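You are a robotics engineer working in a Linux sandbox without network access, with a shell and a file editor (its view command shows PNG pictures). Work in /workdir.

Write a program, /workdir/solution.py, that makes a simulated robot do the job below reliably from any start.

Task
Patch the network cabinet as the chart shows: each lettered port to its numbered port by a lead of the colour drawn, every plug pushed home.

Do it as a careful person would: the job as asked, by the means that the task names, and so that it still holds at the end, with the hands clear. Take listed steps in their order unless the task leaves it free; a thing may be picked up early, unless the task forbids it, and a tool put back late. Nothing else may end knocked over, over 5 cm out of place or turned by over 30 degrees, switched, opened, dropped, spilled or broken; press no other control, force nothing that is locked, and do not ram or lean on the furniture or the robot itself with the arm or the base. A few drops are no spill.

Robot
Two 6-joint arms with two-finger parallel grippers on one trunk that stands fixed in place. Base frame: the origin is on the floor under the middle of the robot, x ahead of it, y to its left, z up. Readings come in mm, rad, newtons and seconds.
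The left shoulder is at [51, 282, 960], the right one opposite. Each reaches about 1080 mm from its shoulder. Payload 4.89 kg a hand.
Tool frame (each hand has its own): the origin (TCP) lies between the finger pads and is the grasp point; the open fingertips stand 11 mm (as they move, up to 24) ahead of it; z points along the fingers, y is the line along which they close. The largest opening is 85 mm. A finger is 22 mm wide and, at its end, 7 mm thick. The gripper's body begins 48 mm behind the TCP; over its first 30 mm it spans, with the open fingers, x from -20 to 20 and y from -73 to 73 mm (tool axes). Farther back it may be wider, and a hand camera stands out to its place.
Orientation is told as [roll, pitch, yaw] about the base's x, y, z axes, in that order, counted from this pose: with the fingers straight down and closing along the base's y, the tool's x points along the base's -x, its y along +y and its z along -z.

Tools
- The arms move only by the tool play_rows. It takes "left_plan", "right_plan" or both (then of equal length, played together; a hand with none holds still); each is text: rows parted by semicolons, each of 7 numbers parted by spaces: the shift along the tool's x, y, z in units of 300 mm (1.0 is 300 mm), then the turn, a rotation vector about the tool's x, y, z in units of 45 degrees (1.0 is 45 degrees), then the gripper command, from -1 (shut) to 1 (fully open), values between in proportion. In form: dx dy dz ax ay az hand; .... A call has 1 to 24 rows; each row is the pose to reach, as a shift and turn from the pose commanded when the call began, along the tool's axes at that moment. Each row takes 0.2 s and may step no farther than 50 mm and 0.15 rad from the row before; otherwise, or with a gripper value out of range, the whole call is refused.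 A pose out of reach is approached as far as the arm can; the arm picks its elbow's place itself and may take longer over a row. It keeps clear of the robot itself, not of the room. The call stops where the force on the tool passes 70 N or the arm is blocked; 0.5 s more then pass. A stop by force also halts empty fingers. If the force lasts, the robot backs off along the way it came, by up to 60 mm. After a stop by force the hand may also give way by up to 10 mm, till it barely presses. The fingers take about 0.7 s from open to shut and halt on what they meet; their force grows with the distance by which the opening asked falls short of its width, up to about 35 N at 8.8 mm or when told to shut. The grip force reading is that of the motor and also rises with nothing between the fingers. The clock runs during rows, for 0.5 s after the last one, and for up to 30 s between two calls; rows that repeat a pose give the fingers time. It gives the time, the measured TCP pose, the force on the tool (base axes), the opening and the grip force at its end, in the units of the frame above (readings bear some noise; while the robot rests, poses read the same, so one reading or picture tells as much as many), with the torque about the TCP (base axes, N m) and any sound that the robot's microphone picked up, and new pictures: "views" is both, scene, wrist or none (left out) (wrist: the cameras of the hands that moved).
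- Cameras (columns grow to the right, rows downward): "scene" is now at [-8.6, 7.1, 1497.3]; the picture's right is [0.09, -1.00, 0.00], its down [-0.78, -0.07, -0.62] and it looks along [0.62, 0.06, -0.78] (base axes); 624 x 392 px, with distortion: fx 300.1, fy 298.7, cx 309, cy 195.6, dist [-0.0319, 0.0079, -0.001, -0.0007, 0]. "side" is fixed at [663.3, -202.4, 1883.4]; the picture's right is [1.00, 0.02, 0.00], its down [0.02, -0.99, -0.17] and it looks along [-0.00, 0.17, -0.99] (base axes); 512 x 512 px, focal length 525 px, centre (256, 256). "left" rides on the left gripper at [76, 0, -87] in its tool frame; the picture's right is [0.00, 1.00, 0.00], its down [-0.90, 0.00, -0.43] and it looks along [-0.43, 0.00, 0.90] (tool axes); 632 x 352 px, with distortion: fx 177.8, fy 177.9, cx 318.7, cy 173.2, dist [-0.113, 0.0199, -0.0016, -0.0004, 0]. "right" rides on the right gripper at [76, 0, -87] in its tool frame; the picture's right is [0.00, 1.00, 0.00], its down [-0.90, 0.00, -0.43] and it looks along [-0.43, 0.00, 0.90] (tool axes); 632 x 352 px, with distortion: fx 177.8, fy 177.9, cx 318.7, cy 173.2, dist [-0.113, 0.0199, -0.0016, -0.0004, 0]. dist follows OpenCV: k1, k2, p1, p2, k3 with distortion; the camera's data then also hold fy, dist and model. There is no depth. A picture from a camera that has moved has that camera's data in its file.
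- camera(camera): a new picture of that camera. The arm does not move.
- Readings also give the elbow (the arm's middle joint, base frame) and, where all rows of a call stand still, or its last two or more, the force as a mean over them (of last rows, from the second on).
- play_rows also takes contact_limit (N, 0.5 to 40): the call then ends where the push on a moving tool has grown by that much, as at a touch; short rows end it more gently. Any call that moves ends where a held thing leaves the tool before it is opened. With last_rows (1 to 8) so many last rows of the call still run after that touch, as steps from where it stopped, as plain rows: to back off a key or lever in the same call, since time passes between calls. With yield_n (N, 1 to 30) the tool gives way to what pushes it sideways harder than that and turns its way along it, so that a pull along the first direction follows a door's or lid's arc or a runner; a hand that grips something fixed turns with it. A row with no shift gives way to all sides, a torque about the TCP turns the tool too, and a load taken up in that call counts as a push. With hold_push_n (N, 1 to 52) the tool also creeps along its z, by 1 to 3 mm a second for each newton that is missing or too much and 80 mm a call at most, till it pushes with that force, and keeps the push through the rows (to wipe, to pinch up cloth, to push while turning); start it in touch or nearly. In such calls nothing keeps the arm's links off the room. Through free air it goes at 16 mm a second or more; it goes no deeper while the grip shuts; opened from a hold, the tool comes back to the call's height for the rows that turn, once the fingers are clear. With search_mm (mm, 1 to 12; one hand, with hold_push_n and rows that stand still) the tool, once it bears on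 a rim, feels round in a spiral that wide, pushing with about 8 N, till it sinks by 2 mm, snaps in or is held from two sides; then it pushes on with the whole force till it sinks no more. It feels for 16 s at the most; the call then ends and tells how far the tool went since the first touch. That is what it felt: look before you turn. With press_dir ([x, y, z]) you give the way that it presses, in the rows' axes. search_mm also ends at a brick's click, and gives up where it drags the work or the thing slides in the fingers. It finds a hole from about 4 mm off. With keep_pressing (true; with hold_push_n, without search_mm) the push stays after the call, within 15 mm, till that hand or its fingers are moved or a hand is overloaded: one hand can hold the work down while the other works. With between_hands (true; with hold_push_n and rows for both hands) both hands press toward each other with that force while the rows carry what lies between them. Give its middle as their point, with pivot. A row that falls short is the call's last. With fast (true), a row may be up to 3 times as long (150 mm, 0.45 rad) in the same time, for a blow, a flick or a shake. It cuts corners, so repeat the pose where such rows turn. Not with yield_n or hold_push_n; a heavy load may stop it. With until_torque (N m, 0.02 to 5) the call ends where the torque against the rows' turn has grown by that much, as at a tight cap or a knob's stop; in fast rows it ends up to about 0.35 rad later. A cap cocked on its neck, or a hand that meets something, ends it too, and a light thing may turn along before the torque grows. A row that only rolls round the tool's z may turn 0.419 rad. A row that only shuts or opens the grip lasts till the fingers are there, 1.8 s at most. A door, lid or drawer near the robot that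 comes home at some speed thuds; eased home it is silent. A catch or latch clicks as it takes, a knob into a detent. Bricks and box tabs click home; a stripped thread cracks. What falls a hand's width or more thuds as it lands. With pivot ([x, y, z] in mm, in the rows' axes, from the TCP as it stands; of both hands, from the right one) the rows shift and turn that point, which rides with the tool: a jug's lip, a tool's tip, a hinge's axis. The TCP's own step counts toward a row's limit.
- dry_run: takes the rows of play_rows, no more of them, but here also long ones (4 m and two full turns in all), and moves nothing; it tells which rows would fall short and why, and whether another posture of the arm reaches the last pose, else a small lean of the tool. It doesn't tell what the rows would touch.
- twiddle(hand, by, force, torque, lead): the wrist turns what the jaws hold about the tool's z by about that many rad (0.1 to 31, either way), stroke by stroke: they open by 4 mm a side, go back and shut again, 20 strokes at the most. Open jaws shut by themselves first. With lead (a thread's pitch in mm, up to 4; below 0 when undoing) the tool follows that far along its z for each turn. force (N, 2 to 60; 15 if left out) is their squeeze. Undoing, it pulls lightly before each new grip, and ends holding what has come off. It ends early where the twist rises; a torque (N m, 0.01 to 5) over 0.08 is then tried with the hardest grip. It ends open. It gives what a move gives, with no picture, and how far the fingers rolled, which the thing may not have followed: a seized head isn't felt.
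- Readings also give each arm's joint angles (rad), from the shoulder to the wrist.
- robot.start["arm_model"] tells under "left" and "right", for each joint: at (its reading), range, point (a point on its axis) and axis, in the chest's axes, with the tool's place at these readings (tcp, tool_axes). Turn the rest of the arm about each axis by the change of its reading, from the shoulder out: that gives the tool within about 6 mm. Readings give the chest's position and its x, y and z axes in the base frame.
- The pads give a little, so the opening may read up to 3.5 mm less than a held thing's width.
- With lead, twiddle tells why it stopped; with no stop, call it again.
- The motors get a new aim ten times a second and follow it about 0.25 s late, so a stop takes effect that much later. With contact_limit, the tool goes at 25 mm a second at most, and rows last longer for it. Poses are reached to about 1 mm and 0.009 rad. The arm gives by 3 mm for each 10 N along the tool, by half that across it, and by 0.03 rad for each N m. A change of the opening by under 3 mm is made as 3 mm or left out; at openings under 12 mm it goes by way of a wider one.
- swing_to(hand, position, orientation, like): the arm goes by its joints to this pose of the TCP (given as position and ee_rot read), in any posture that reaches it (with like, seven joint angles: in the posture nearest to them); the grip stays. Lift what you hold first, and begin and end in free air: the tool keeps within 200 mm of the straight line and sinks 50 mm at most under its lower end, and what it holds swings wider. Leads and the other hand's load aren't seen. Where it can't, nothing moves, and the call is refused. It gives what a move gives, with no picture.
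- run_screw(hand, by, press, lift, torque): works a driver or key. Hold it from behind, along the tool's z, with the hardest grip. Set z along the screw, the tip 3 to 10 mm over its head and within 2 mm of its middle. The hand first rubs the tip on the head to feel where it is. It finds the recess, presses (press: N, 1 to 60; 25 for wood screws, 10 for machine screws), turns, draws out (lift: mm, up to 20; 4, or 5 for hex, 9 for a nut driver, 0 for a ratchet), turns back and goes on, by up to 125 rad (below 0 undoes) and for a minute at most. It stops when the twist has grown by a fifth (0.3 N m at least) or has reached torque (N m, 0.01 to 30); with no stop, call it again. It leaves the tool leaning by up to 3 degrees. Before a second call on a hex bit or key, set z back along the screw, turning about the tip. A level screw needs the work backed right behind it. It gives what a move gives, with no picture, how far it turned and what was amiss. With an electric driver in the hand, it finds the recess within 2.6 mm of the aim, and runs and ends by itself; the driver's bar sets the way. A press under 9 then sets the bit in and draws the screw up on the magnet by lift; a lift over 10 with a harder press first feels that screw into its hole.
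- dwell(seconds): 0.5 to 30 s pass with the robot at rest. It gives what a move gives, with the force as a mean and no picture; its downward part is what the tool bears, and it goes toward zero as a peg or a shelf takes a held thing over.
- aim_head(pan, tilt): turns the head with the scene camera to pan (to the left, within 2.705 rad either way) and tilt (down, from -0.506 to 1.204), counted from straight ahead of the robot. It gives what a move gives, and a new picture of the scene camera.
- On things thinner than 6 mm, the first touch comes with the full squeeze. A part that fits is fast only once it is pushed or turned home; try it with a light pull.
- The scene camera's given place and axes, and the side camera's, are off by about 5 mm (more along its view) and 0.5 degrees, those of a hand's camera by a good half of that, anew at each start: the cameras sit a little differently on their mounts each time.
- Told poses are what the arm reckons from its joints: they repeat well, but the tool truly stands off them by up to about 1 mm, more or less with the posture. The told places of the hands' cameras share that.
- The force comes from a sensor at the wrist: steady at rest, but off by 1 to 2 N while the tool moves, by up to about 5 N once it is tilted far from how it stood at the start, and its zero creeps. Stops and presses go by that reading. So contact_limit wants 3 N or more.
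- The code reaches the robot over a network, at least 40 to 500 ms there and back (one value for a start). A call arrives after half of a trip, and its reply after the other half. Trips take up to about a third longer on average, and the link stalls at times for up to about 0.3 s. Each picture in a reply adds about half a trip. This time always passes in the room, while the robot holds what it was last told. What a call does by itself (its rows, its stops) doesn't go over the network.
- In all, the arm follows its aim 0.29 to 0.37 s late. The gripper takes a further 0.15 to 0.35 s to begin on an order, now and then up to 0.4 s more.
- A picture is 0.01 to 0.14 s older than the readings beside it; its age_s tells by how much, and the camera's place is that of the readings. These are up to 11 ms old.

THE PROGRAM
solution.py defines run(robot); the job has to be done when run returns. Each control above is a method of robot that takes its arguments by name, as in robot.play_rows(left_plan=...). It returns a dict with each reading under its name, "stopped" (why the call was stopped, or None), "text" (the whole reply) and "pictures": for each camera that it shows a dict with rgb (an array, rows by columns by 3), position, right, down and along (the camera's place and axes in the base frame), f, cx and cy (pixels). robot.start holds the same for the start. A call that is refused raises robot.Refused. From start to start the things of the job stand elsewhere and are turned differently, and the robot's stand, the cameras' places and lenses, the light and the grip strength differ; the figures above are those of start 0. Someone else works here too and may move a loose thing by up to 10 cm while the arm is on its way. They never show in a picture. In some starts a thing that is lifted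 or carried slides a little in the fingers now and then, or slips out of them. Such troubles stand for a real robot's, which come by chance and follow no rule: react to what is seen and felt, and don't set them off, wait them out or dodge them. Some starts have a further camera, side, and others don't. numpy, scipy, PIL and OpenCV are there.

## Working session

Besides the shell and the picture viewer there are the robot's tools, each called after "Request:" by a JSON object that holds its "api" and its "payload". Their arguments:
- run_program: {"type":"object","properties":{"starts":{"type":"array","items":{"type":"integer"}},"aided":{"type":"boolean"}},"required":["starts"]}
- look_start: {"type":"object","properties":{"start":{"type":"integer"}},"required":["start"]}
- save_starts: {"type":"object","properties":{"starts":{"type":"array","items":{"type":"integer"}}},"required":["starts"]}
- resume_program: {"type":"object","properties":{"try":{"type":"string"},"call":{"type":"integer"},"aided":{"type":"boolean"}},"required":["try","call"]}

Start 0 reads:
t: 0.0
left_position: [545.0, 255.7, 1084.2]
left_ee_rot: [0.0, 0.0, 0.0]
left_force: [0.0, 0.0, 0.0]
left_moment: [0.0, 0.0, 0.0]
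left_gripper_width: 85.2
left_gripper_force: 0.0
left_joint angles: [0.061, 0.016, 0.0, 1.705, 1.721, 1.571, 0.063]
left_elbow: [65.8, 413.0, 1385.0]
right_position: [560.4, -224.8, 1065.5]
right_ee_rot: [0.0, 0.0, 0.0]
right_force: [0.0, 0.0, 0.0]
right_moment: [0.0, 0.0, 0.0]
right_gripper_width: 85.2
right_gripper_force: 0.1
right_joint angles: [0.12, 0.084, 0.0, 1.682, 1.766, 1.571, 0.12]
right_elbow: [94.0, -408.8, 1384.0]
chest position: [0.1, -0.0, 960.1]
chest axes: [[1.0, 0.0, 0.0], [0.0, 1.0, 0.0], [0.0, 0.0, 1.0]]
head pan, tilt: [0.091, 0.899]
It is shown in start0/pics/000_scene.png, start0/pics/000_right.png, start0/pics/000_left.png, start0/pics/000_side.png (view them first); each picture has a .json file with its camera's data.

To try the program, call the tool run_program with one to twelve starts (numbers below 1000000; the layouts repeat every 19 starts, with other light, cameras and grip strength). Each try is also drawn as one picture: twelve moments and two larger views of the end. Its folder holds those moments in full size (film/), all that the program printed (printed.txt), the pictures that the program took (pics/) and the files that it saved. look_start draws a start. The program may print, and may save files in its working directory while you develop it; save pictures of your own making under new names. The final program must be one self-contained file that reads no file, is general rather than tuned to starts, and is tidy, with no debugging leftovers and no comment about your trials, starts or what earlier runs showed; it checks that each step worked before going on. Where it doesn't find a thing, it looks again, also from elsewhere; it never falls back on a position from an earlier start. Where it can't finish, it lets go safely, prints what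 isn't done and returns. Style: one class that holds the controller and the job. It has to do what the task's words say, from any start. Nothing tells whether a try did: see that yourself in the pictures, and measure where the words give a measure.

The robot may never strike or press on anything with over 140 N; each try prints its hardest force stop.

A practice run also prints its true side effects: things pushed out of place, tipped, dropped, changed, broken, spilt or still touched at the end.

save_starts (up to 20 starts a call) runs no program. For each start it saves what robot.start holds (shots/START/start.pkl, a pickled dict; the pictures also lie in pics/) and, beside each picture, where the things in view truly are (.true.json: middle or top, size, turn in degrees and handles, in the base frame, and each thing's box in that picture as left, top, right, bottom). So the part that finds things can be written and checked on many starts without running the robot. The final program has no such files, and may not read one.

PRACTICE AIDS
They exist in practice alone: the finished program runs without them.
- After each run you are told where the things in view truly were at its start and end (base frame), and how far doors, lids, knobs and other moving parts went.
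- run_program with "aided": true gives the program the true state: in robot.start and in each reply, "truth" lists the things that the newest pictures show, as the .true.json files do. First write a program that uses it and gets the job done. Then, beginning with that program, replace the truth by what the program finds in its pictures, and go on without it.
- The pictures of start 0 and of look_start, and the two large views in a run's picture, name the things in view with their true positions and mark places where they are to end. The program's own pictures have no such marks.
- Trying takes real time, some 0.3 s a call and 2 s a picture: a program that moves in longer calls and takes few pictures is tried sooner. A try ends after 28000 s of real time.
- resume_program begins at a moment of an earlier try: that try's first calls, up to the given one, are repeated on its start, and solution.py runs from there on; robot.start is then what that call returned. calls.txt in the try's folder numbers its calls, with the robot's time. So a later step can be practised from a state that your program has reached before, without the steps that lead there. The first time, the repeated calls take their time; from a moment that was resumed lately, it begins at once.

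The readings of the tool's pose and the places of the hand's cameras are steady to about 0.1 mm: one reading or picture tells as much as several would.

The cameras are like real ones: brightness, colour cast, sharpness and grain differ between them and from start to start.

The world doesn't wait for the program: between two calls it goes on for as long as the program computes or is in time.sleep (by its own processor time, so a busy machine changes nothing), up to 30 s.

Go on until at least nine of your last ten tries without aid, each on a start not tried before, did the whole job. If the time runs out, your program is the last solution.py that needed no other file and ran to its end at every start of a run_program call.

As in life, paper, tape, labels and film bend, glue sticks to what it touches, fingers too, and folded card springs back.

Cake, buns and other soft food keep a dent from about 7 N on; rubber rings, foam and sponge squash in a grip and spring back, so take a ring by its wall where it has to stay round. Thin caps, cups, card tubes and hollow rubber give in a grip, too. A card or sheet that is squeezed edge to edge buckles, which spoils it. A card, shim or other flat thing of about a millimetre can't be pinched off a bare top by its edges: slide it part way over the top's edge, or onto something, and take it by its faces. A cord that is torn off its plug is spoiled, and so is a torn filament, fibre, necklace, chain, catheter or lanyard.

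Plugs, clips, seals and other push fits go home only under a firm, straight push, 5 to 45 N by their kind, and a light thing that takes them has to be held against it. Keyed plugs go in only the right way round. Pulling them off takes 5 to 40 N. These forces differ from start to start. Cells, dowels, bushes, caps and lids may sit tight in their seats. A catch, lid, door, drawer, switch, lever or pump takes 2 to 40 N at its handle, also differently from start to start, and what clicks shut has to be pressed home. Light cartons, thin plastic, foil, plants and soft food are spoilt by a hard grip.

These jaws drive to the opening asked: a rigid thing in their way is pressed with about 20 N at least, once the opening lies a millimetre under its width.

```bash
cd /workdir; ls -laR . | head -60; cat start0/pics/*.json; nproc; free -g; python3 -c "import cv2, scipy, numpy; print(cv2.__version__, scipy.__version__, numpy.__version__)"; pip list 2>/dev/null
```

```text
.:
total 16
drwxr-xr-x  4 agent agent 4096 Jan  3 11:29 .
drwxr-xr-x 22 root  root  4096 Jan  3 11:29 ..
drwxr-xr-x  2 agent agent 4096 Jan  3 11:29 pics
drwxr-xr-x  3 agent agent 4096 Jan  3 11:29 start0

./pics:
total 8
drwxr-xr-x 2 agent agent 4096 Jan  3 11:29 .
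drwxr-xr-x 4 agent agent 4096 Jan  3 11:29 ..

./start0:
total 12
drwxr-xr-x 3 agent agent 4096 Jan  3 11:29 .
drwxr-xr-x 4 agent agent 4096 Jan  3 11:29 ..
drwxr-xr-x 2 agent agent 4096 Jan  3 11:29 pics

./start0/pics:
total 1500
drwxr-xr-x 2 agent agent   4096 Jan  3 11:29 .
drwxr-xr-x 3 agent agent   4096 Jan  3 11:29 ..
-rw-r--r-- 1 agent agent    273 Jan  1  1970 000_left.json
-rw-r--r-- 1 agent agent 362030 Jan  1  1970 000_left.png
-rw-r--r-- 1 agent agent    270 Jan  1  1970 000_right.json
-rw-r--r-- 1 agent agent 354878 Jan  1  1970 000_right.png
-rw-r--r-- 1 agent agent    271 Jan  1  1970 000_scene.json
-rw-r--r-- 1 agent agent 396260 Jan  1  1970 000_scene.png
-rw-r--r-- 1 agent agent    192 Jan  1  1970 000_side.json
-rw-r--r-- 1 agent agent 390338 Jan  1  1970 000_side.png
{"position": [468.3, 256.7, 1172.1], "right": [-0.0006, 1.0, -0.0012], "down": [0.9031, 0.001, 0.4293], "along": [0.4293, -0.0008, -0.9031], "f": 177.8, "cx": 318.7, "cy": 173.2, "fy": 177.9, "dist": [-0.113, 0.0199, -0.0016, -0.0004, 0], "model": "radial", "age_s": 0.109}{"position": [484.3, -224.2, 1151.6], "right": [-0.0001, 1.0, -0.001], "down": [0.9029, 0.0004, 0.43], "along": [0.43, -0.0009, -0.9029], "f": 177.8, "cx": 318.7, "cy": 173.2, "fy": 177.9, "dist": [-0.113, 0.0199, -0.0016, -0.0004, 0], "model": "radial", "age_s": 0.127}{"position": [-8.6, 7.1, 1497.3], "right": [0.0915, -0.9958, 0.0], "down": [-0.7792, -0.0716, -0.6227], "along": [0.6201, 0.057, -0.7825], "f": 300.1, "cx": 309.0, "cy": 195.6, "fy": 298.7, "dist": [-0.0319, 0.0079, -0.001, -0.0007, 0], "model": "radial", "age_s": 0.111}{"position": [663.3, -202.4, 1883.4], "right": [0.9998, 0.019, 0.0], "down": [0.0187, -0.9859, -0.166], "along": [-0.0032, 0.166, -0.9861], "f": 525.1, "cx": 256.0, "cy": 256.0, "age_s": 0.12}2
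               total        used        free      shared  buff/cache   available
Mem:               3           0           3           0           0           3
Swap:              0           0           0
4.12.0 1.16.1 2.3.5
```

View /workdir/start0/pics/000_scene.png

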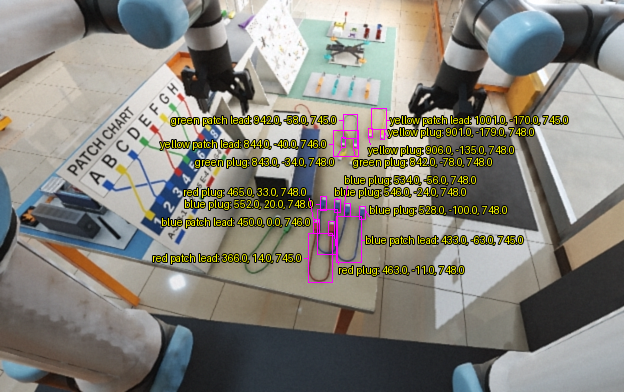

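View /workdir/start0/pics/000_right.png

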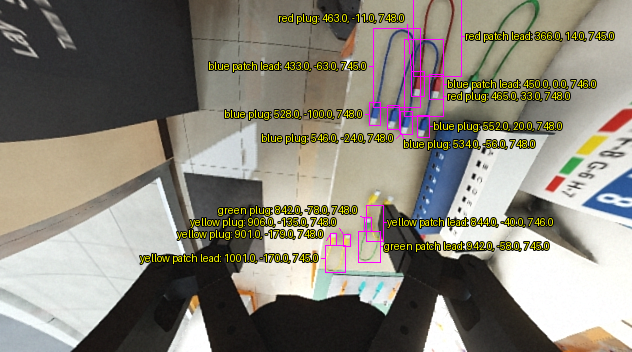

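View /workdir/start0/pics/000_left.png

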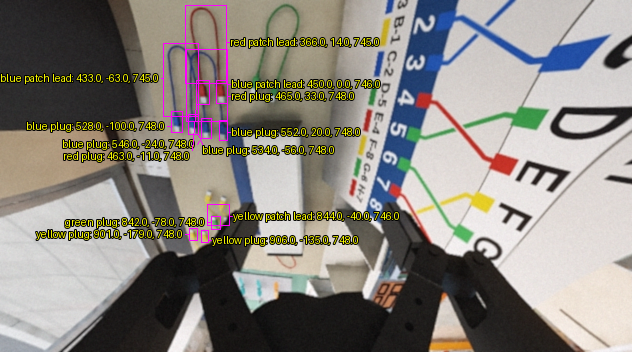

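View /workdir/start0/pics/000_side.png

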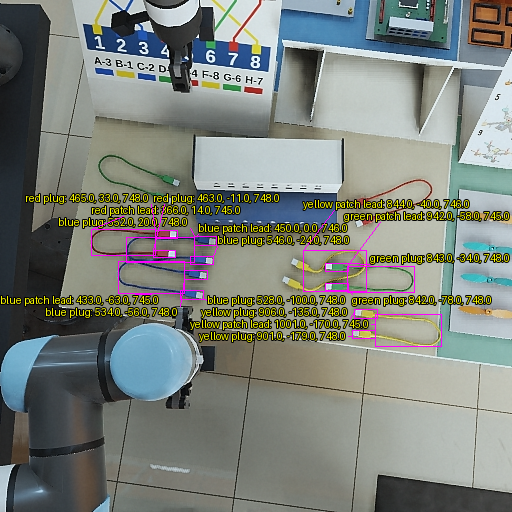

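Request:
{"api": "save_starts", "payload": {"starts": [0,1,2,3,4,5,6,7,8,9,10,11,12,13,14,15,16,17,18]}}

```text
shots/0: start.pkl, pics/000_scene.true.json, pics/000_right.true.json, pics/000_left.true.json, pics/000_side.true.json
shots/1: start.pkl, pics/000_scene.true.json, pics/000_right.true.json, pics/000_left.true.json, pics/000_side.true.json
shots/2: start.pkl, pics/000_scene.true.json, pics/000_right.true.json, pics/000_left.true.json, pics/000_side.true.json
shots/3: start.pkl, pics/000_scene.true.json, pics/000_right.true.json, pics/000_left.true.json, pics/000_side.true.json
shots/4: start.pkl, pics/000_scene.true.json, pics/000_right.true.json, pics/000_left.true.json, pics/000_side.true.json
shots/5: start.pkl, pics/000_scene.true.json, pics/000_right.true.json, pics/000_left.true.json, pics/000_side.true.json
shots/6: start.pkl, pics/000_scene.true.json, pics/000_right.true.json, pics/000_left.true.json, pics/000_side.true.json
shots/7: start.pkl, pics/000_scene.true.json, pics/000_right.true.json, pics/000_left.true.json, pics/000_side.true.json
shots/8: start.pkl, pics/000_scene.true.json, pics/000_right.true.json, pics/000_left.true.json, pics/000_side.true.json
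shots/9: start.pkl, pics/000_scene.true.json, pics/000_right.true.json, pics/000_left.true.json, pics/000_side.true.json
shots/10: start.pkl, pics/000_scene.true.json, pics/000_right.true.json, pics/000_left.true.json, pics/000_side.true.json
shots/11: start.pkl, pics/000_scene.true.json, pics/000_right.true.json, pics/000_left.true.json, pics/000_side.true.json
shots/12: start.pkl, pics/000_scene.true.json, pics/000_right.true.json, pics/000_left.true.json, pics/000_side.true.json
shots/13: start.pkl, pics/000_scene.true.json, pics/000_right.true.json, pics/000_left.true.json, pics/000_side.true.json
shots/14: start.pkl, pics/000_scene.true.json, pics/000_right.true.json, pics/000_left.true.json, pics/000_side.true.json
shots/15: start.pkl, pics/000_scene.true.json, pics/000_right.true.json, pics/000_left.true.json, pics/000_side.true.json
shots/16: start.pkl, pics/000_scene.true.json, pics/000_right.true.json, pics/000_left.true.json, pics/000_side.true.json
shots/17: start.pkl, pics/000_scene.true.json, pics/000_right.true.json, pics/000_left.true.json, pics/000_side.true.json
shots/18: start.pkl, pics/000_scene.true.json, pics/000_right.true.json, pics/000_left.true.json, pics/000_side.true.json
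```

```bash
cd /workdir; ls -la shots/0 shots/0/pics; cat shots/0/pics/000_side.true.json; echo; cat shots/0/pics/000_scene.true.json | head -c 1500; python3 -c "
import pickle
d=pickle.load(open('shots/0/start.pkl','rb'))
for k,v in d.items():
    if k=='pictures':
        for c,p in v.items(): print(c,{a:(b.shape if hasattr(b,'shape') and b.ndim==3 else b) for a,b in p.items()})
    else: print(k,':',v)
"
```

```text
shots/0:
total 2808
drwxr-xr-x  3 agent agent    4096 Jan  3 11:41 .
drwxr-xr-x 21 agent agent    4096 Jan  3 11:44 ..
drwxr-xr-x  2 agent agent    4096 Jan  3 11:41 pics
-rw-r--r--  1 agent agent 2860418 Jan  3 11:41 start.pkl

shots/0/pics:
total 1484
drwxr-xr-x 2 agent agent   4096 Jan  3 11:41 .
drwxr-xr-x 3 agent agent   4096 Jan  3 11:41 ..
-rw-r--r-- 1 agent agent    273 Jan  1  1970 000_left.json
-rw-r--r-- 1 agent agent 355325 Jan  1  1970 000_left.png
-rw-r--r-- 1 agent agent   2900 Jan  1  1970 000_left.true.json
-rw-r--r-- 1 agent agent    270 Jan  1  1970 000_right.json
-rw-r--r-- 1 agent agent 345205 Jan  1  1970 000_right.png
-rw-r--r-- 1 agent agent   2957 Jan  1  1970 000_right.true.json
-rw-r--r-- 1 agent agent    271 Jan  1  1970 000_scene.json
-rw-r--r-- 1 agent agent 385103 Jan  1  1970 000_scene.png
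-rw-r--r-- 1 agent agent   2994 Jan  1  1970 000_scene.true.json
-rw-r--r-- 1 agent agent    192 Jan  1  1970 000_side.json
-rw-r--r-- 1 agent agent 384205 Jan  1  1970 000_side.png
-rw-r--r-- 1 agent agent   2993 Jan  1  1970 000_side.true.json
{"time_s": 0.0, "things": [{"name": "blue patch lead", "centre": [450.0, 0.0, 746.0], "corners": [[524.0, -21.0, 748.0], [530.0, 23.0, 748.0], [391.0, 17.0, 745.0], [388.0, -20.0, 748.0]], "top_z": 748.0, "box": [126, 237, 194, 262]}, {"name": "blue plug", "centre": [546.0, -24.0, 748.0], "size": [14.0, 12.0, 48.0], "yaw": -97.0, "tilt": 90, "foot_top_z": [742.0, 754.0], "box": [190, 256, 213, 264]}, {"name": "blue plug", "centre": [552.0, 20.0, 748.0], "size": [14.0, 12.0, 48.0], "yaw": -97.0, "tilt": 90, "foot_top_z": [742.0, 754.0], "box": [194, 236, 216, 245]}, {"name": "yellow patch lead", "centre": [1001.0, -170.0, 745.0], "corners": [[1058.0, -193.0, 744.0], [1058.0, -159.0, 744.0], [928.0, -138.0, 748.0], [923.0, -182.0, 748.0]], "top_z": 748.0, "box": [375, 314, 441, 346]}, {"name": "yellow plug", "centre": [901.0, -179.0, 748.0], "size": [14.0, 12.0, 48.0], "yaw": 83.0, "tilt": 90, "foot_top_z": [742.0, 754.0], "box": [352, 330, 375, 338]}, {"name": "yellow plug", "centre": [906.0, -135.0, 748.0], "size": [14.0, 12.0, 48.0], "yaw": 83.0, "tilt": 90, "foot_top_z": [742.0, 754.0], "box": [354, 309, 377, 318]}, {"name": "blue patch lead", "centre": [433.0, -63.0, 745.0], "corners": [[512.0, -53.0, 748.0], [375.0, -37.0, 744.0], [370.0, -73.0, 744.0], [506.0, -96.0, 748.0]], "top_z": 748.0, "box": [118, 261, 184, 293]}, {"name": "blue plug", "centre": [528.0, -100.0, 748.0], "size": [14.0, 12.0, 48.0], "yaw": -98.0, "tilt": 90, "foot_top_z": [742.0, 754.0], "box": [180, 290, 203, 299]}, {"name": "blue plug", "centre": [534.0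, -56.0, 748.0], "size": [14.0, 12.0, 48.0], "yaw": -98.0, "tilt": 90, "foot_top_z": [742.0, 754.0], "box": [184, 270, 207, 279]}, {"name": "green patch lead", "centre": [942.0, -58.0, 745.0], "corners": [[1003.0, -78.0, 744.0], [1005.0, -46.0, 744.0], [865.0, -35.0, 748.0], [864.0, -79.0, 748.0]], "top_z": 748.0, "box": [347, 266, 414, 292]}, {"name": "green plug", "centre": [842.0, -78.0, 748.0], "size": [14.0, 12.0, 48.0], "yaw": 89.0, "tilt": 90, "foot_top_z": [742.0, 754.0], "box": [325, 283, 348, 290]}, {"name": "green plug", "centre": [843.0, -34.0, 748.0], "size": [14.0, 12.0, 48.0], "yaw": 89.0, "tilt": 90, "foot_top_z": [742.0, 754.0], "box": [325, 263, 348, 271]}, {"name": "red patch lead", "centre": [366.0, 14.0, 745.0], "corners": [[442.0, -11.0, 748.0], [443.0, 33.0, 748.0], [308.0, 31.0, 744.0], [308.0, -5.0, 744.0]], "top_z": 748.0, "box": [91, 229, 155, 255]}, {"name": "red plug", "centre": [463.0, -11.0, 748.0], "size": [14.0, 12.0, 48.0], "yaw": -92.0, "tilt": 90, "foot_top_z": [742.0, 754.0], "box": [153, 250, 175, 257]}, {"name": "red plug", "centre": [465.0, 33.0, 748.0], "size": [14.0, 12.0, 48.0], "yaw": -92.0, "tilt": 90, "foot_top_z": [742.0, 754.0], "box": [155, 230, 177, 238]}, {"name": "yellow patch lead", "centre": [844.0, -40.0, 746.0], "corners": [[904.0, -33.0, 750.0], [886.0, 0.0, 747.0], [768.0, -82.0, 748.0], [773.0, -84.0, 748.0]], "top_z": 750.0, "box": [303, 250, 366, 291]}]}
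{"time_s": 0.0, "things": [{"name": "blue patch lead", "centre": [450.0, 0.0, 746.0], "corners": [[524.0, -21.0, 748.0], [530.0, 23.0, 748.0], [391.0, 17.0, 745.0], [388.0, -20.0, 748.0]], "top_z": 748.0, "box": [317, 209, 337, 254]}, {"name": "blue plug", "centre": [546.0, -24.0, 748.0], "size": [14.0, 12.0, 48.0], "yaw": -97.0, "tilt": 90, "foot_top_z": [742.0, 754.0], "box": [334, 199, 340, 212]}, {"name": "blue plug", "centre": [552.0, 20.0, 748.0], "size": [14.0, 12.0, 48.0], "yaw": -97.0, "tilt": 90, "foot_top_z": [742.0, 754.0], "box": [320, 196, 326, 210]}, {"name": "yellow patch lead", "centre": [1001.0, -170.0, 745.0], "corners": [[1058.0, -193.0, 744.0], [1058.0, -159.0, 744.0], [928.0, -138.0, 748.0], [923.0, -182.0, 748.0]], "top_z": 748.0, "box": [371, 108, 386, 129]}, {"name": "yellow plug", "centre": [901.0, -179.0, 748.0], "size": [14.0, 12.0, 48.0], "yaw": 83.0, "tilt": 90, "foot_top_z": [742.0, 754.0], "box": [380, 129, 384, 139]}, {"name": "yellow plug", "centre": [906.0, -135.0, 748.0], "size": [14.0, 12.0, 48.0], "yaw": 83.0, "tilt": 90, "foot_top_z": [742.0, 754.0], "box": [368, 128, 372, 137]}, {"name": "blue patch lead", "centre": [433.0, -63.0, 745.0], "corners": [[512.0, -53.0, 748.0], [375.0, -37.0, 744.0], [370.0, -73.0, 744.0], [506.0, -96.0, 748.0]], "top_z": 748.0, "box": [336, 216, 361, 262]}, {"name": "blue plug", "centre": [528.0, -100.0, 748.0], "size": [14.0, 12.0, 48.0], "yaw": -98.0, "tilt": 90, "foot_top_z": [742.0, 754.0], "box": [359,stopped : None
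text : t: 0.0
left_position: [545.0, 255.7, 1084.2]
left_ee_rot: [0.0, 0.0, 0.0]
left_force: [0.0, 0.0, 0.0]
left_moment: [0.0, 0.0, 0.0]
left_gripper_width: 85.2
left_gripper_force: 0.0
left_joint angles: [0.061, 0.016, 0.0, 1.705, 1.721, 1.571, 0.063]
left_elbow: [65.8, 413.0, 1385.0]
right_position: [560.4, -224.8, 1065.5]
right_ee_rot: [0.0, 0.0, 0.0]
right_force: [0.0, 0.0, 0.0]
right_moment: [0.0, 0.0, 0.0]
right_gripper_width: 85.2
right_gripper_force: 0.1
right_joint angles: [0.12, 0.084, 0.0, 1.682, 1.766, 1.571, 0.12]
right_elbow: [94.0, -408.8, 1384.0]
chest position: [0.1, -0.0, 960.1]
chest axes: [[1.0, 0.0, 0.0], [0.0, 1.0, 0.0], [0.0, 0.0, 1.0]]
head pan, tilt: [0.091, 0.899]
t : 0.0
left_position : [545.0, 255.7, 1084.2]
left_ee_rot : [0.0, 0.0, 0.0]
left_force : [0.0, 0.0, 0.0]
left_moment : [0.0, 0.0, 0.0]
left_gripper_width : 85.2
left_gripper_force : 0.0
left_joint angles : [0.061, 0.016, 0.0, 1.705, 1.721, 1.571, 0.063]
left_elbow : [65.8, 413.0, 1385.0]
right_position : [560.4, -224.8, 1065.5]
right_ee_rot : [0.0, 0.0, 0.0]
right_force : [0.0, 0.0, 0.0]
right_moment : [0.0, 0.0, 0.0]
right_gripper_width : 85.2
right_gripper_force : 0.1
right_joint angles : [0.12, 0.084, 0.0, 1.682, 1.766, 1.571, 0.12]
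right_elbow : [94.0, -408.8, 1384.0]
chest position : [0.1, -0.0, 960.1]
chest axes : [[1.0, 0.0, 0.0], [0.0, 1.0, 0.0], [0.0, 0.0, 1.0]]
head pan, tilt : [0.091, 0.899]
scene {'position': array([  -8.6,    7.1, 1497.3]), 'right': array([ 0.0915, -0.9958,  0.    ]), 'down': array([-0.7792, -0.0716, -0.6227]), 'along': array([ 0.6201,  0.057 , -0.7825]), 'f': 300.1, 'cx': 309.0, 'cy': 195.6, 'fy': 298.7, 'dist': array([-0.0319,  0.0079, -0.001 , -0.0007,  0.    ]), 'model': 'radial', 'age_s': 0.111, 'rgb': (392, 624, 3)}
right {'position': array([ 484.3, -224.2, 1151.6]), 'right': array([-1.e-04,  1.e+00, -1.e-03]), 'down': array([9.029e-01, 4.000e-04, 4.300e-01]), 'along': array([ 4.300e-01, -9.000e-04, -9.029e-01]), 'f': 177.8, 'cx': 318.7, 'cy': 173.2, 'fy': 177.9, 'dist': array([-0.113 ,  0.0199, -0.0016, -0.0004,  0.    ]), 'model': 'radial', 'age_s': 0.127, 'rgb': (352, 632, 3)}
left {'position': array([ 468.3,  256.7, 1172.1]), 'right': array([-6.0e-04,  1.0e+00, -1.2e-03]), 'down': array([0.9031, 0.001 , 0.4293]), 'along': array([ 4.293e-01, -8.000e-04, -9.031e-01]), 'f': 177.8, 'cx': 318.7, 'cy': 173.2, 'fy': 177.9, 'dist': array([-0.113 ,  0.0199, -0.0016, -0.0004,  0.    ]), 'model': 'radial', 'age_s': 0.109, 'rgb': (352, 632, 3)}
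side {'position': array([ 663.3, -202.4, 1883.4]), 'right': array([0.9998, 0.019 , 0.    ]), 'down': array([ 0.0187, -0.9859, -0.166 ]), 'along': array([-0.0032,  0.166 , -0.9861]), 'f': 525.1, 'cx': 256.0, 'cy': 256.0, 'age_s': 0.12, 'rgb': (512, 512, 3)}
arm_model : {'left': {'at': [0.06178, 0.01588, 0.0, 1.70519, 1.72072, 1.57045, 0.06248], 'range': [[-2.96706, 2.96706], [-1.65806, 1.95477], [0.0, 0.0], [0.03491, 2.86234], [-1.15192, 4.76475], [-2.96706, 2.96706], [-3.05433, 3.05433]], 'point': [[60.0, 420.0, 0.0], [51.5, 282.3, 0.0], [51.5, 282.3, 0.0], [66.3, 412.6, 424.9], [453.1, 388.7, 366.2], [445.3, 261.9, 366.2], [545.1, 255.7, 266.2]], 'axis': [[0.0, 0.0, -1.0], [0.0617, 0.9981, 0.0], [0.0, 0.0, 0.0], [0.0617, 0.9981, 0.0], [-0.0617, -0.9981, 0.0], [0.9981, -0.0617, -0.0003], [0.0004, 0.0004, 1.0]], 'slides': [False, False, False, False, False, False, False], 'tcp': [545.0, 255.6, 124.2], 'tool_axes': [[-1.0, -0.0008, 0.0004], [-0.0008, 1.0, -0.0004], [-0.0004, -0.0004, -1.0]]}, 'right': {'at': [0.11973, 0.08343, 0.0, 1.6825, 1.76575, 1.57097, 0.11956], 'range': [[-2.96706, 2.96706], [-1.65806, 1.95477], [0.0, 0.0], [0.03491, 2.86234], [-1.15192, 4.76475], [-2.96706, 2.96706], [-3.05433, 3.05433]], 'point': [[60.0, -420.0, 0.0], [43.5, -283.0, 0.0], [43.5, -283.0, 0.0], [94.4, -408.8, 423.5], [476.2, -362.9, 347.5], [461.0, -236.8, 347.5], [560.3, -224.9, 247.5]], 'axis': [[0.0, 0.0, 1.0], [-0.1194, 0.9929, 0.0], [0.0, 0.0, 0.0], [-0.1194, 0.9929, 0.0], [0.1194, -0.9929, 0.0], [-0.9929, -0.1194, 0.0002], [-0.0002, -0.0002, -1.0]], 'slides': [False, False, False, False, False, False, False], 'tcp': [560.3, -224.9, 105.4], 'tool_axes': [[-1.0, -0.0001, 0.0002], [-0.0001, 1.0, -0.0002], [-0.0002, -0.0002, -1.0]]}}
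```

```bash
cd /workdir; mkdir -p v; cat > mont.py <<'E'
import sys,cv2,numpy as np
def mont(files,out,cols,scale=1.0):
    ims=[cv2.imread(f) for f in files]
    ims=[cv2.resize(i,None,fx=scale,fy=scale,interpolation=cv2.INTER_CUBIC if scale>1 else cv2.INTER_AREA) for i in ims]
    h=max(i.shape[0] for i in ims);w=max(i.shape[1] for i in ims)
    rows=(len(ims)+cols-1)//cols
    M=np.zeros((rows*h,cols*w,3),np.uint8)
    for k,i in enumerate(ims):
        r,c=divmod(k,cols);M[r*h:r*h+i.shape[0],c*w:c*w+i.shape[1]]=i
        cv2.putText(M,'/'.join(files[k].split('/')[-3::2]),(c*w+3,r*h+14),0,0.45,(0,255,255),1)
    cv2.imwrite(out,M)
if __name__=='__main__':
    mont(sys.argv[4:],sys.argv[1],int(sys.argv[2]),float(sys.argv[3]))
E
python3 mont.py v/a.png 3 1 $(for i in 0 1 2 3 4 5 6 7 8; do echo shots/$i/pics/000_scene.png; done)
python3 mont.py v/b.png 3 1 $(for i in 9 10 11 12 13 14 15 16 17 18; do echo shots/$i/pics/000_scene.png; done)
python3 mont.py v/c.png 1 2.5 shots/0/pics/000_side.png
```

```text
(no output)
```

View /workdir/v/a.png

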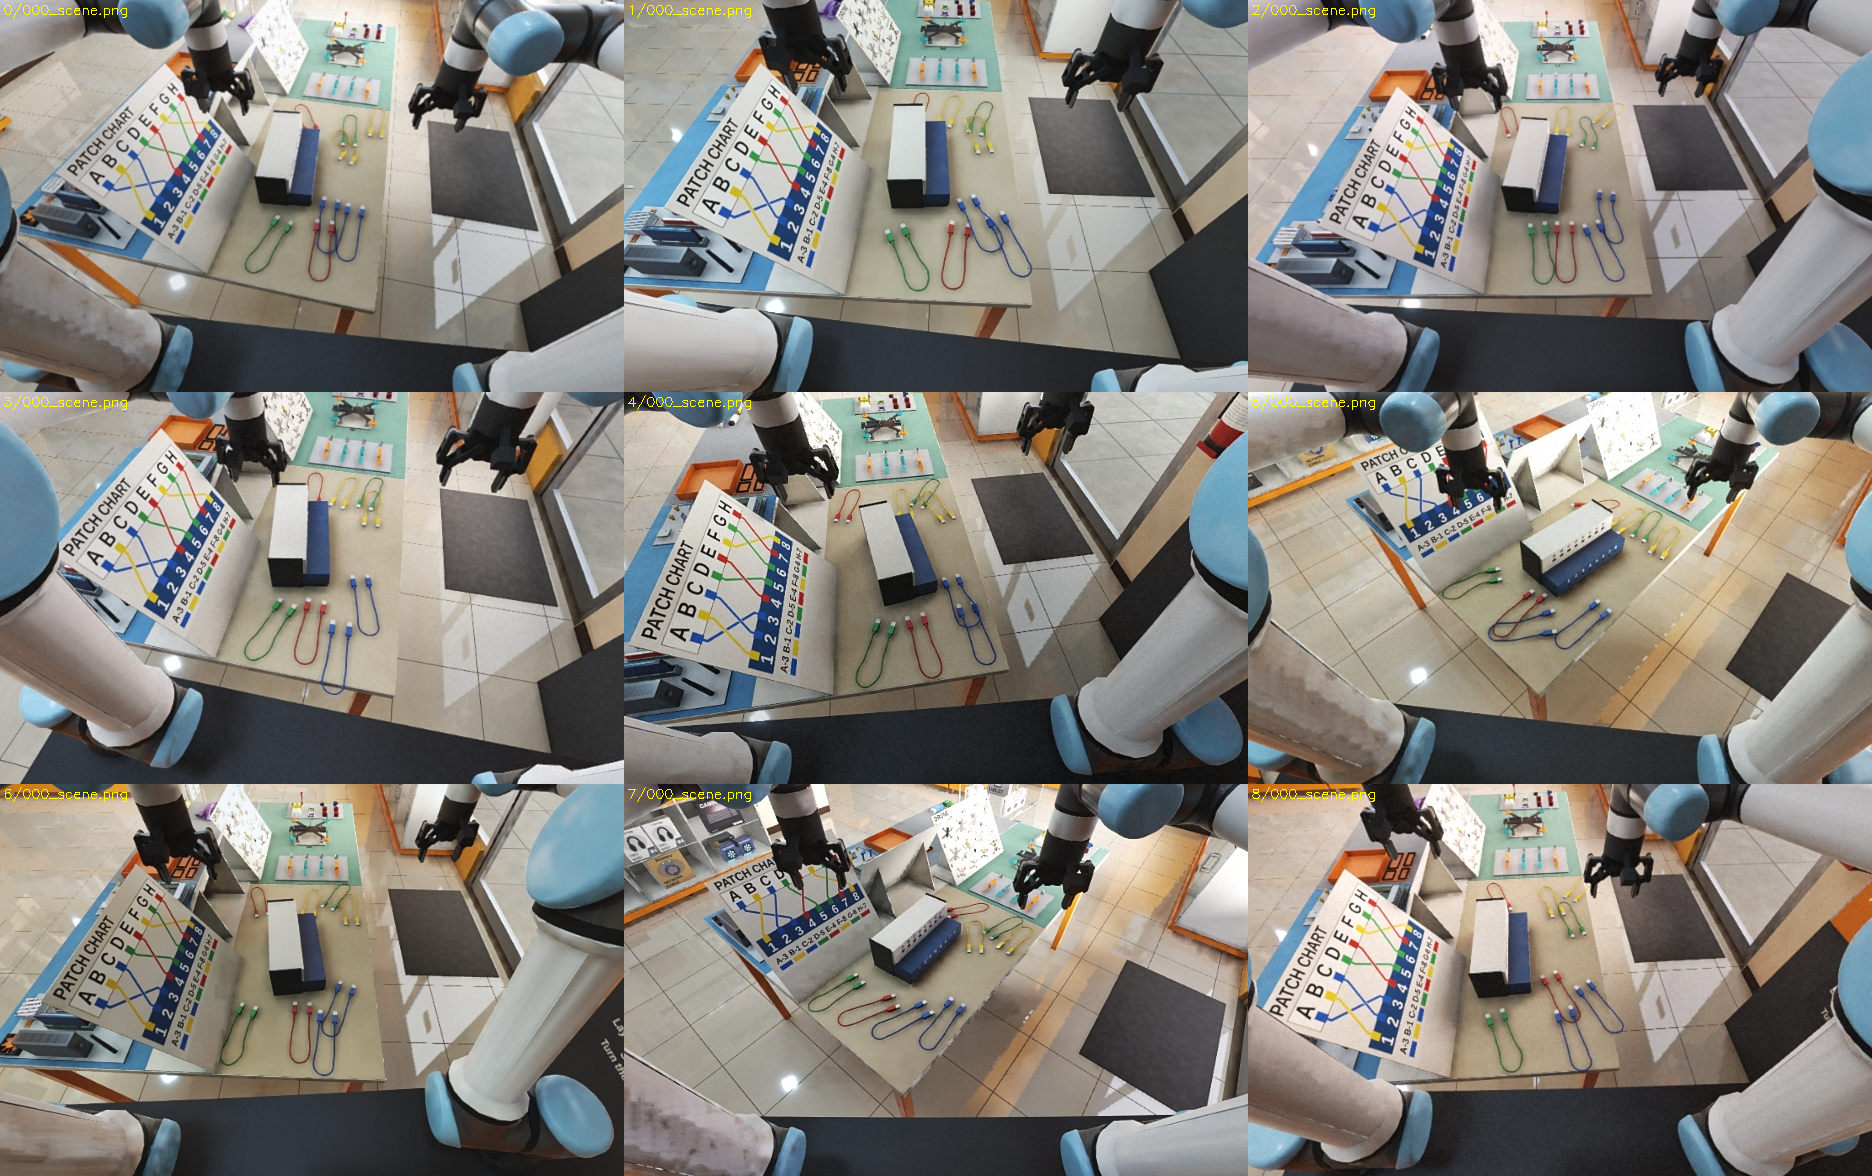

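View /workdir/v/b.png

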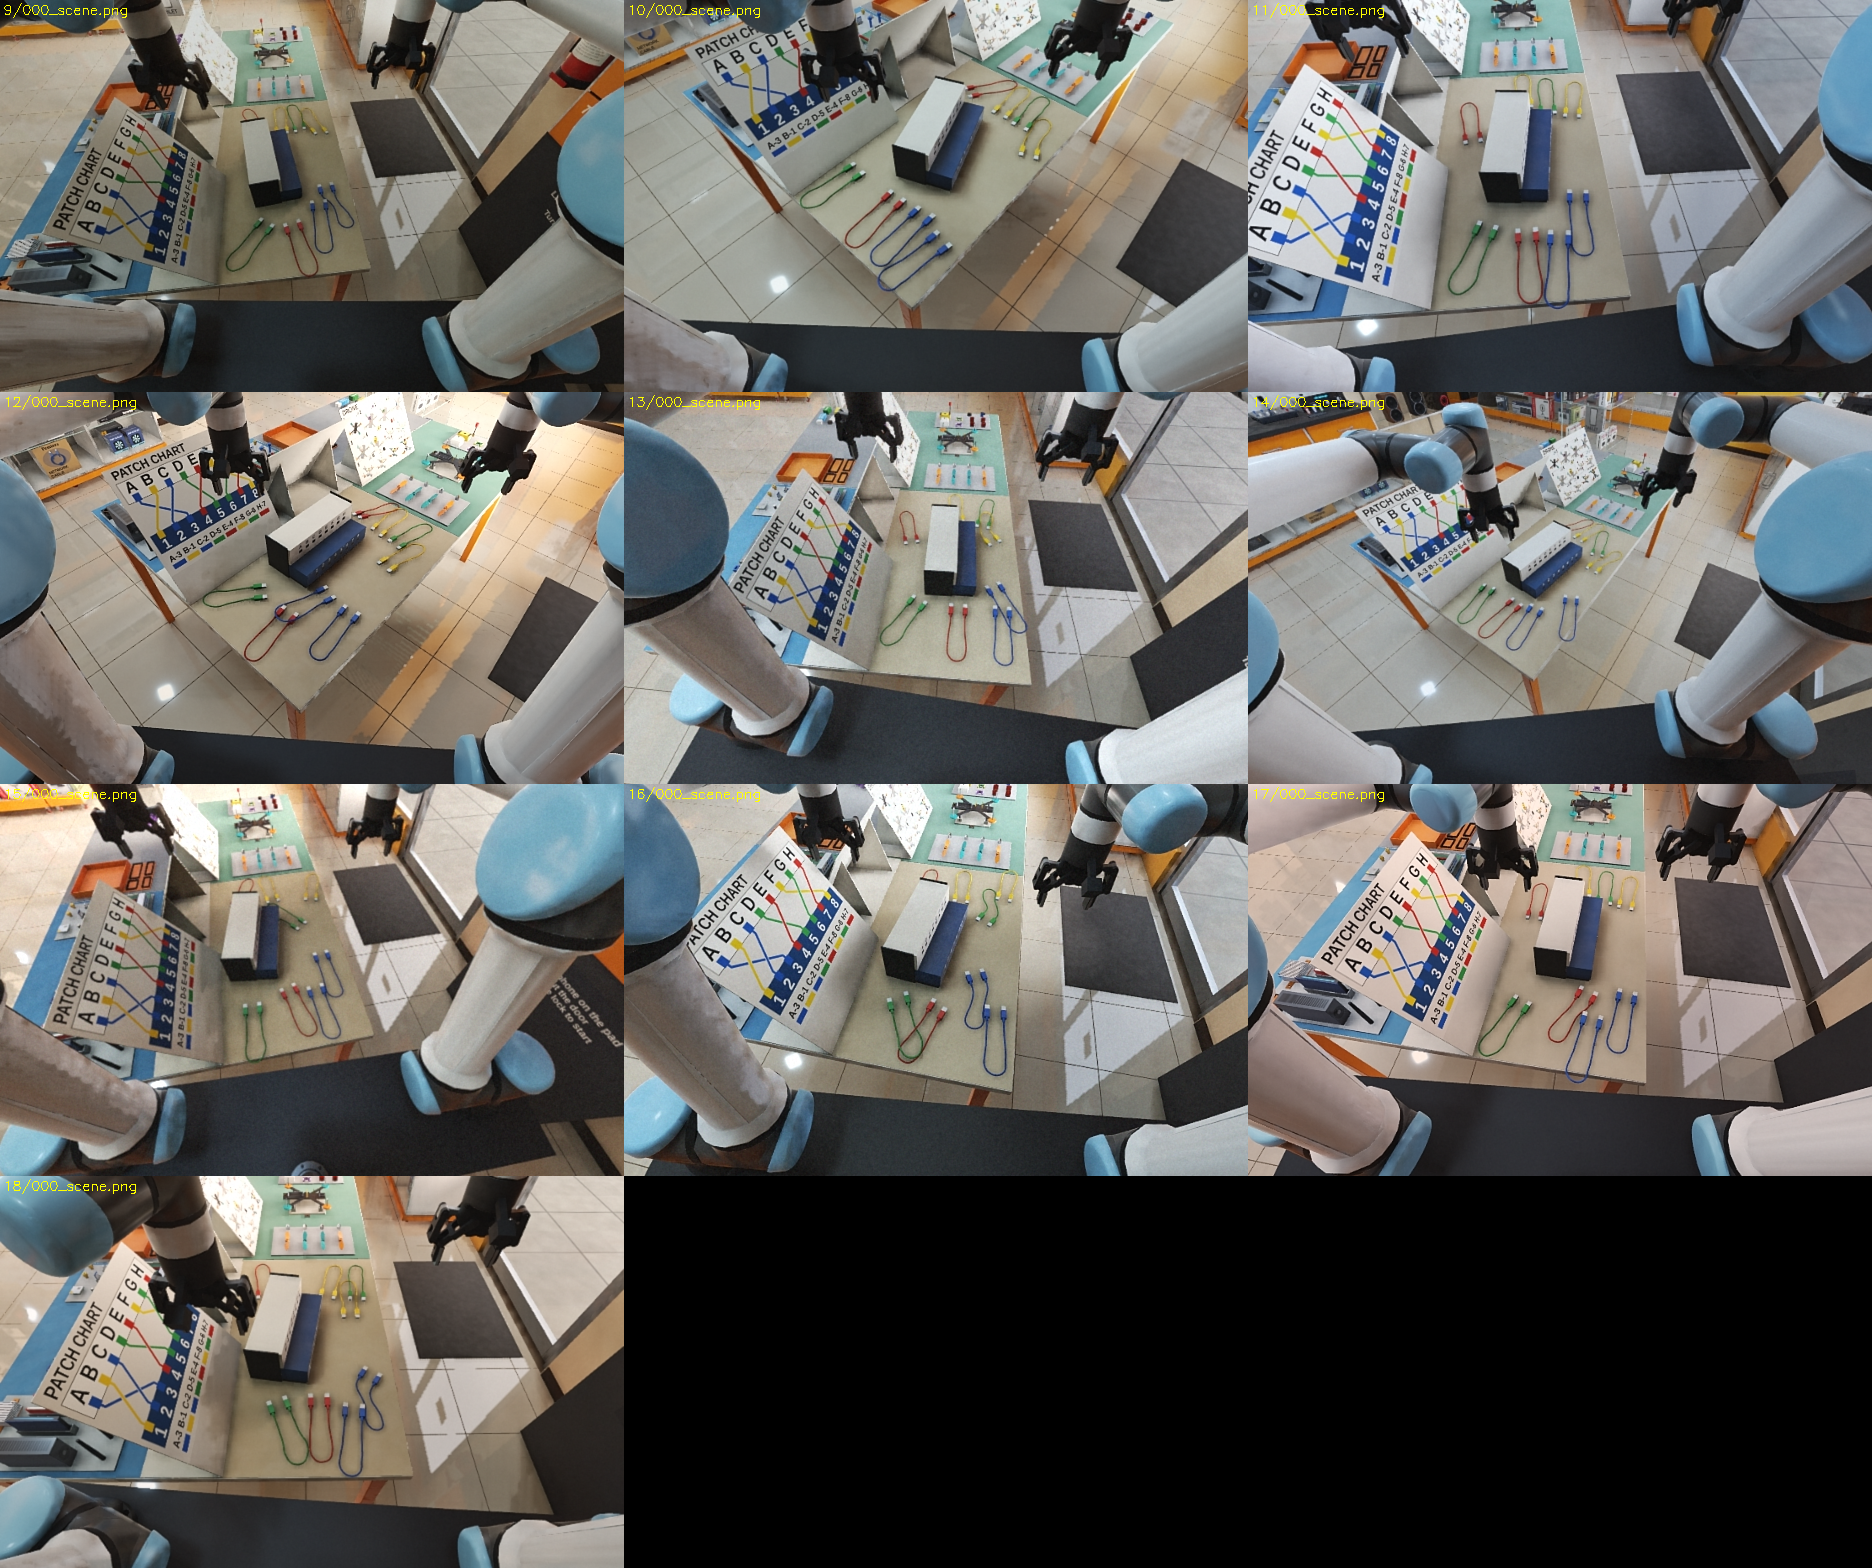

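View /workdir/v/c.png

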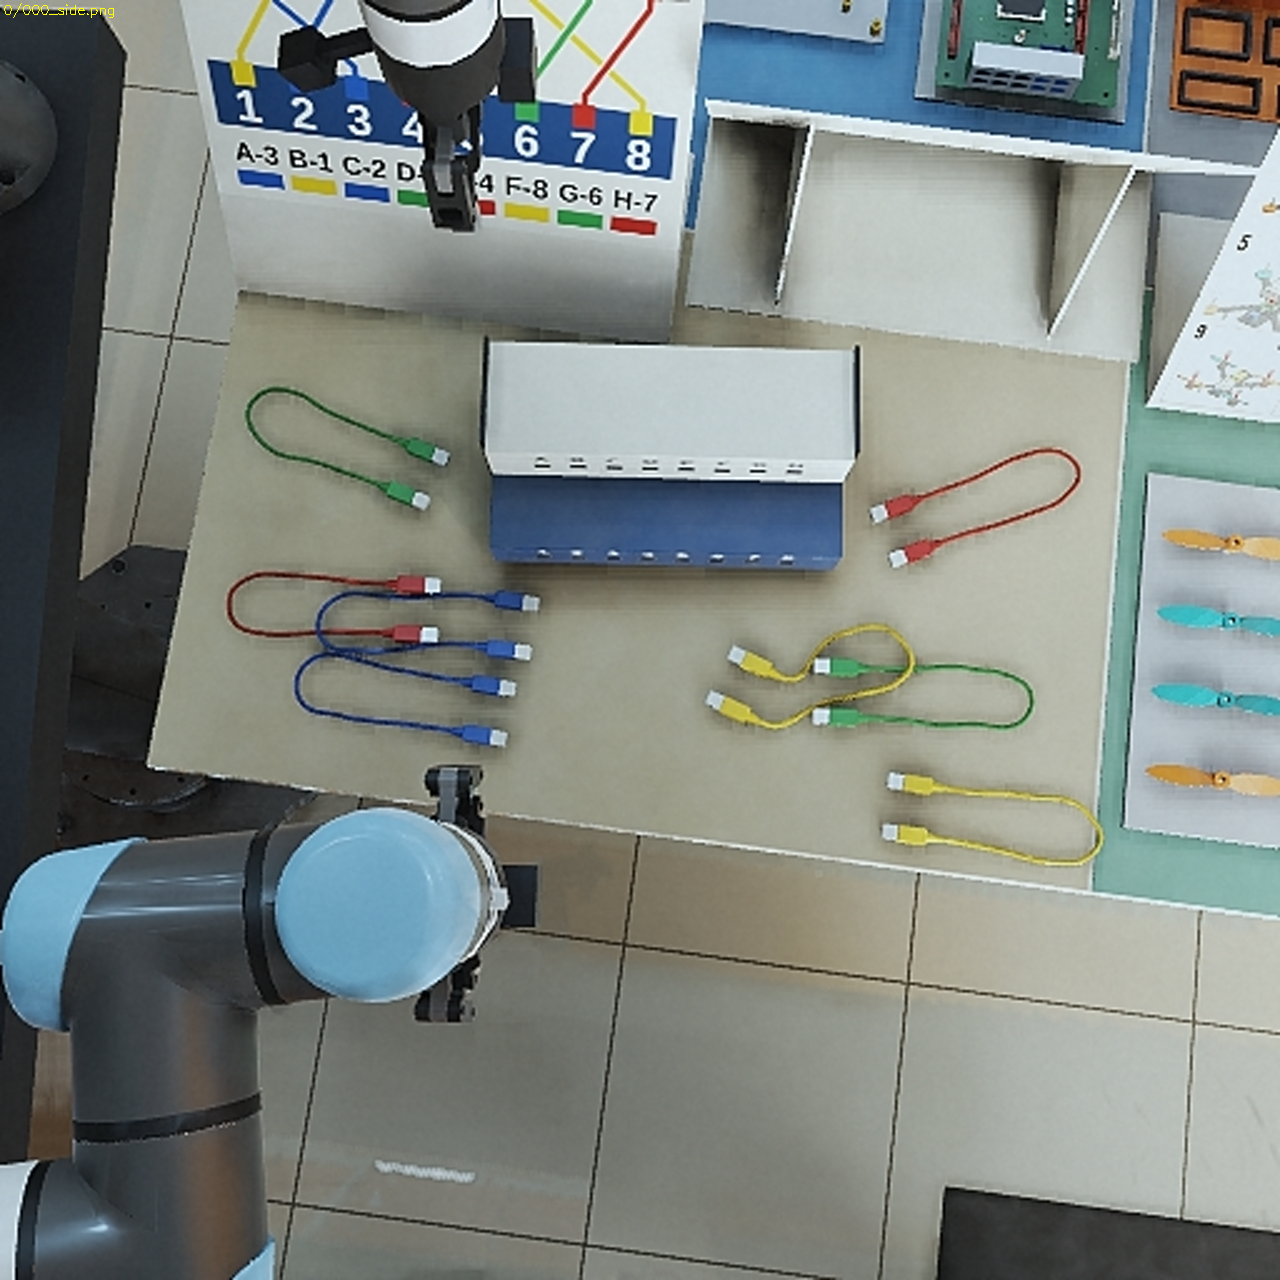

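```bash
cd /workdir; python3 -c "
import json,glob,pickle
for s in range(19):
    th={}
    for f in glob.glob(f'shots/{s}/pics/*.true.json'):
        for t in json.load(open(f))['things']:
            th[(t['name'],tuple(t['centre']))]=t
    d=pickle.load(open(f'shots/{s}/start.pkl','rb'))
    names=sorted(set(k[0] for k in th))
    print(s,len(th),[n for n in names if 'plug' not in n and 'lead' not in n], list(d['pictures'].keys()), d['left_position'],d['right_position'],d['chest position'],set(k[1][2] for k in th if 'plug' in k[0]))
    print('    ',[(round(p['f']),p['rgb'].shape[:2]) for p in d['pictures'].values()], d['pictures']['scene']['position'])
"; python3 mont.py v/c.png 3 1.2 $(for i in 1 2 3 4 5 7 10 12 14; do ls shots/$i/pics/000_side.png; done)
```

```text
0 16 [] ['scene', 'right', 'left', 'side'] [545.0, 255.7, 1084.2] [560.4, -224.8, 1065.5] [0.1, -0.0, 960.1] {748.0}
     [(300, (392, 624)), (178, (352, 632)), (178, (352, 632)), (525, (512, 512))] [  -8.6    7.1 1497.3]
1 16 [] ['scene', 'right', 'left', 'side'] [483.4, 283.7, 1141.0] [511.6, -228.9, 1126.9] [-0.0, 0.1, 960.0] {748.0}
     [(323, (392, 624)), (178, (352, 632)), (178, (352, 632)), (437, (512, 512))] [ -10.2    9.3 1495.6]
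2 16 [] ['scene', 'right', 'left', 'side'] [521.4, 206.4, 1106.9] [652.6, -281.7, 1067.2] [0.0, -0.1, 960.0] {748.0}
     [(289, (392, 624)), (178, (352, 632)), (178, (352, 632)), (434, (512, 512))] [  -9.8    3.3 1495.2]
3 16 [] ['scene', 'right', 'left', 'side'] [559.2, 254.2, 1046.7] [531.9, -177.5, 1123.3] [0.0, -0.1, 960.1] {748.0}
     [(319, (392, 624)), (178, (352, 632)), (178, (352, 632)), (448, (512, 512))] [ -13.1   15.2 1493. ]
4 16 [] ['scene', 'right', 'left', 'side'] [520.2, 208.4, 1107.4] [613.7, -305.5, 1127.5] [0.0, 0.0, 960.0] {748.0}
     [(305, (392, 624)), (178, (352, 632)), (178, (352, 632)), (532, (512, 512))] [ -11.6   -5.6 1493.2]
5 16 [] ['scene', 'right', 'left', 'side'] [547.9, 242.8, 1056.3] [652.7, -304.1, 1050.8] [0.0, 0.0, 960.2] {748.0}
     [(309, (392, 624)), (178, (352, 632)), (178, (352, 632)), (532, (512, 512))] [  -9.3    8.7 1496.6]
6 16 [] ['scene', 'right', 'left', 'side'] [516.7, 218.4, 1143.4] [696.0, -388.2, 1063.4] [-0.1, 0.1, 960.0] {748.0}
     [(282, (392, 624)), (178, (352, 632)), (178, (352, 632)), (517, (512, 512))] [ -11.1   -3.  1493.7]
7 16 [] ['scene', 'right', 'left', 'side'] [555.6, 245.5, 1141.5] [508.0, -237.0, 1125.5] [-0.1, -0.1, 960.0] {748.0}
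     [(293, (392, 624)), (178, (352, 632)), (178, (352, 632)), (459, (512, 512))] [-7.6000e+00  3.0000e-01  1.4981e+03]
8 16 [] ['scene', 'right', 'left', 'side'] [578.0, 291.8, 1142.7] [540.3, -150.5, 1059.4] [-0.1, -0.1, 960.0] {748.0}
     [(293, (392, 624)), (178, (352, 632)), (178, (352, 632)), (444, (512, 512))] [ -11.7   -1.6 1492.9]
9 16 [] ['scene', 'right', 'left', 'side'] [488.1, 275.6, 1145.3] [594.7, -207.7, 1127.0] [-0.1, -0.0, 960.1] {748.0}
     [(266, (392, 624)), (178, (352, 632)), (178, (352, 632)), (507, (512, 512))] [-1.1000e+01  1.1000e+00  1.4938e+03]
10 16 [] ['scene', 'right', 'left', 'side'] [531.8, 179.3, 1062.5] [591.7, -267.7, 1082.6] [-0.1, -0.1, 960.3] {748.0}
     [(340, (392, 624)), (178, (352, 632)), (178, (352, 632)), (568, (512, 512))] [ -11.2    1.8 1493.6]
11 16 [] ['scene', 'right', 'left', 'side'] [564.0, 232.7, 1154.1] [601.0, -369.1, 1133.4] [-0.0, 0.2, 960.0] {748.0}
     [(344, (392, 624)), (178, (352, 632)), (178, (352, 632)), (423, (512, 512))] [ -12.8  -10.1 1492.4]
12 16 [] ['scene', 'right', 'left', 'side'] [608.8, 199.9, 1081.1] [673.6, -369.8, 1073.5] [0.0, 0.0, 960.0] {748.0}
     [(319, (392, 624)), (178, (352, 632)), (178, (352, 632)), (539, (512, 512))] [  -7.5    5.2 1498.6]
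13 16 [] ['scene', 'right', 'left', 'side'] [597.9, 246.0, 1148.5] [573.6, -189.9, 1150.5] [-0.1, 0.1, 959.9] {748.0}
     [(280, (392, 624)), (178, (352, 632)), (178, (352, 632)), (428, (512, 512))] [ -12.1   11.6 1493.5]
14 16 [] ['scene', 'right', 'left', 'side'] [548.9, 112.8, 1077.4] [614.9, -364.9, 1110.4] [0.0, -0.1, 960.2] {748.0}
     [(252, (392, 624)), (178, (352, 632)), (178, (352, 632)), (488, (512, 512))] [  -7.3   -7.5 1499.2]
15 16 [] ['scene', 'right', 'left', 'side'] [606.2, 272.7, 1150.7] [652.8, -282.1, 1067.8] [0.0, 0.0, 960.0] {748.0}
     [(263, (392, 624)), (178, (352, 632)), (178, (352, 632)), (424, (512, 512))] [ -14.6  -10.3 1490.3]
16 16 [] ['scene', 'right', 'left', 'side'] [633.1, 294.3, 1053.9] [517.6, -215.2, 1053.7] [-0.0, -0.0, 960.0] {748.0}
     [(319, (392, 624)), (178, (352, 632)), (178, (352, 632)), (402, (512, 512))] [ -11.8    6.6 1493.1]
17 16 [] ['scene', 'right', 'left', 'side'] [539.6, 152.2, 1045.4] [513.6, -224.1, 1112.2] [0.1, -0.1, 959.9] {748.0}
     [(309, (392, 624)), (178, (352, 632)), (178, (352, 632)), (484, (512, 512))] [ -12.8    4.7 1491.8]
18 16 [] ['scene', 'right', 'left', 'side'] [343.5, 180.7, 1114.8] [508.7, -234.9, 1141.7] [-0.1, 0.0, 959.9] {748.0}
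     [(325, (392, 624)), (178, (352, 632)), (178, (352, 632)), (487, (512, 512))] [ -11.5    4.9 1493.4]
```

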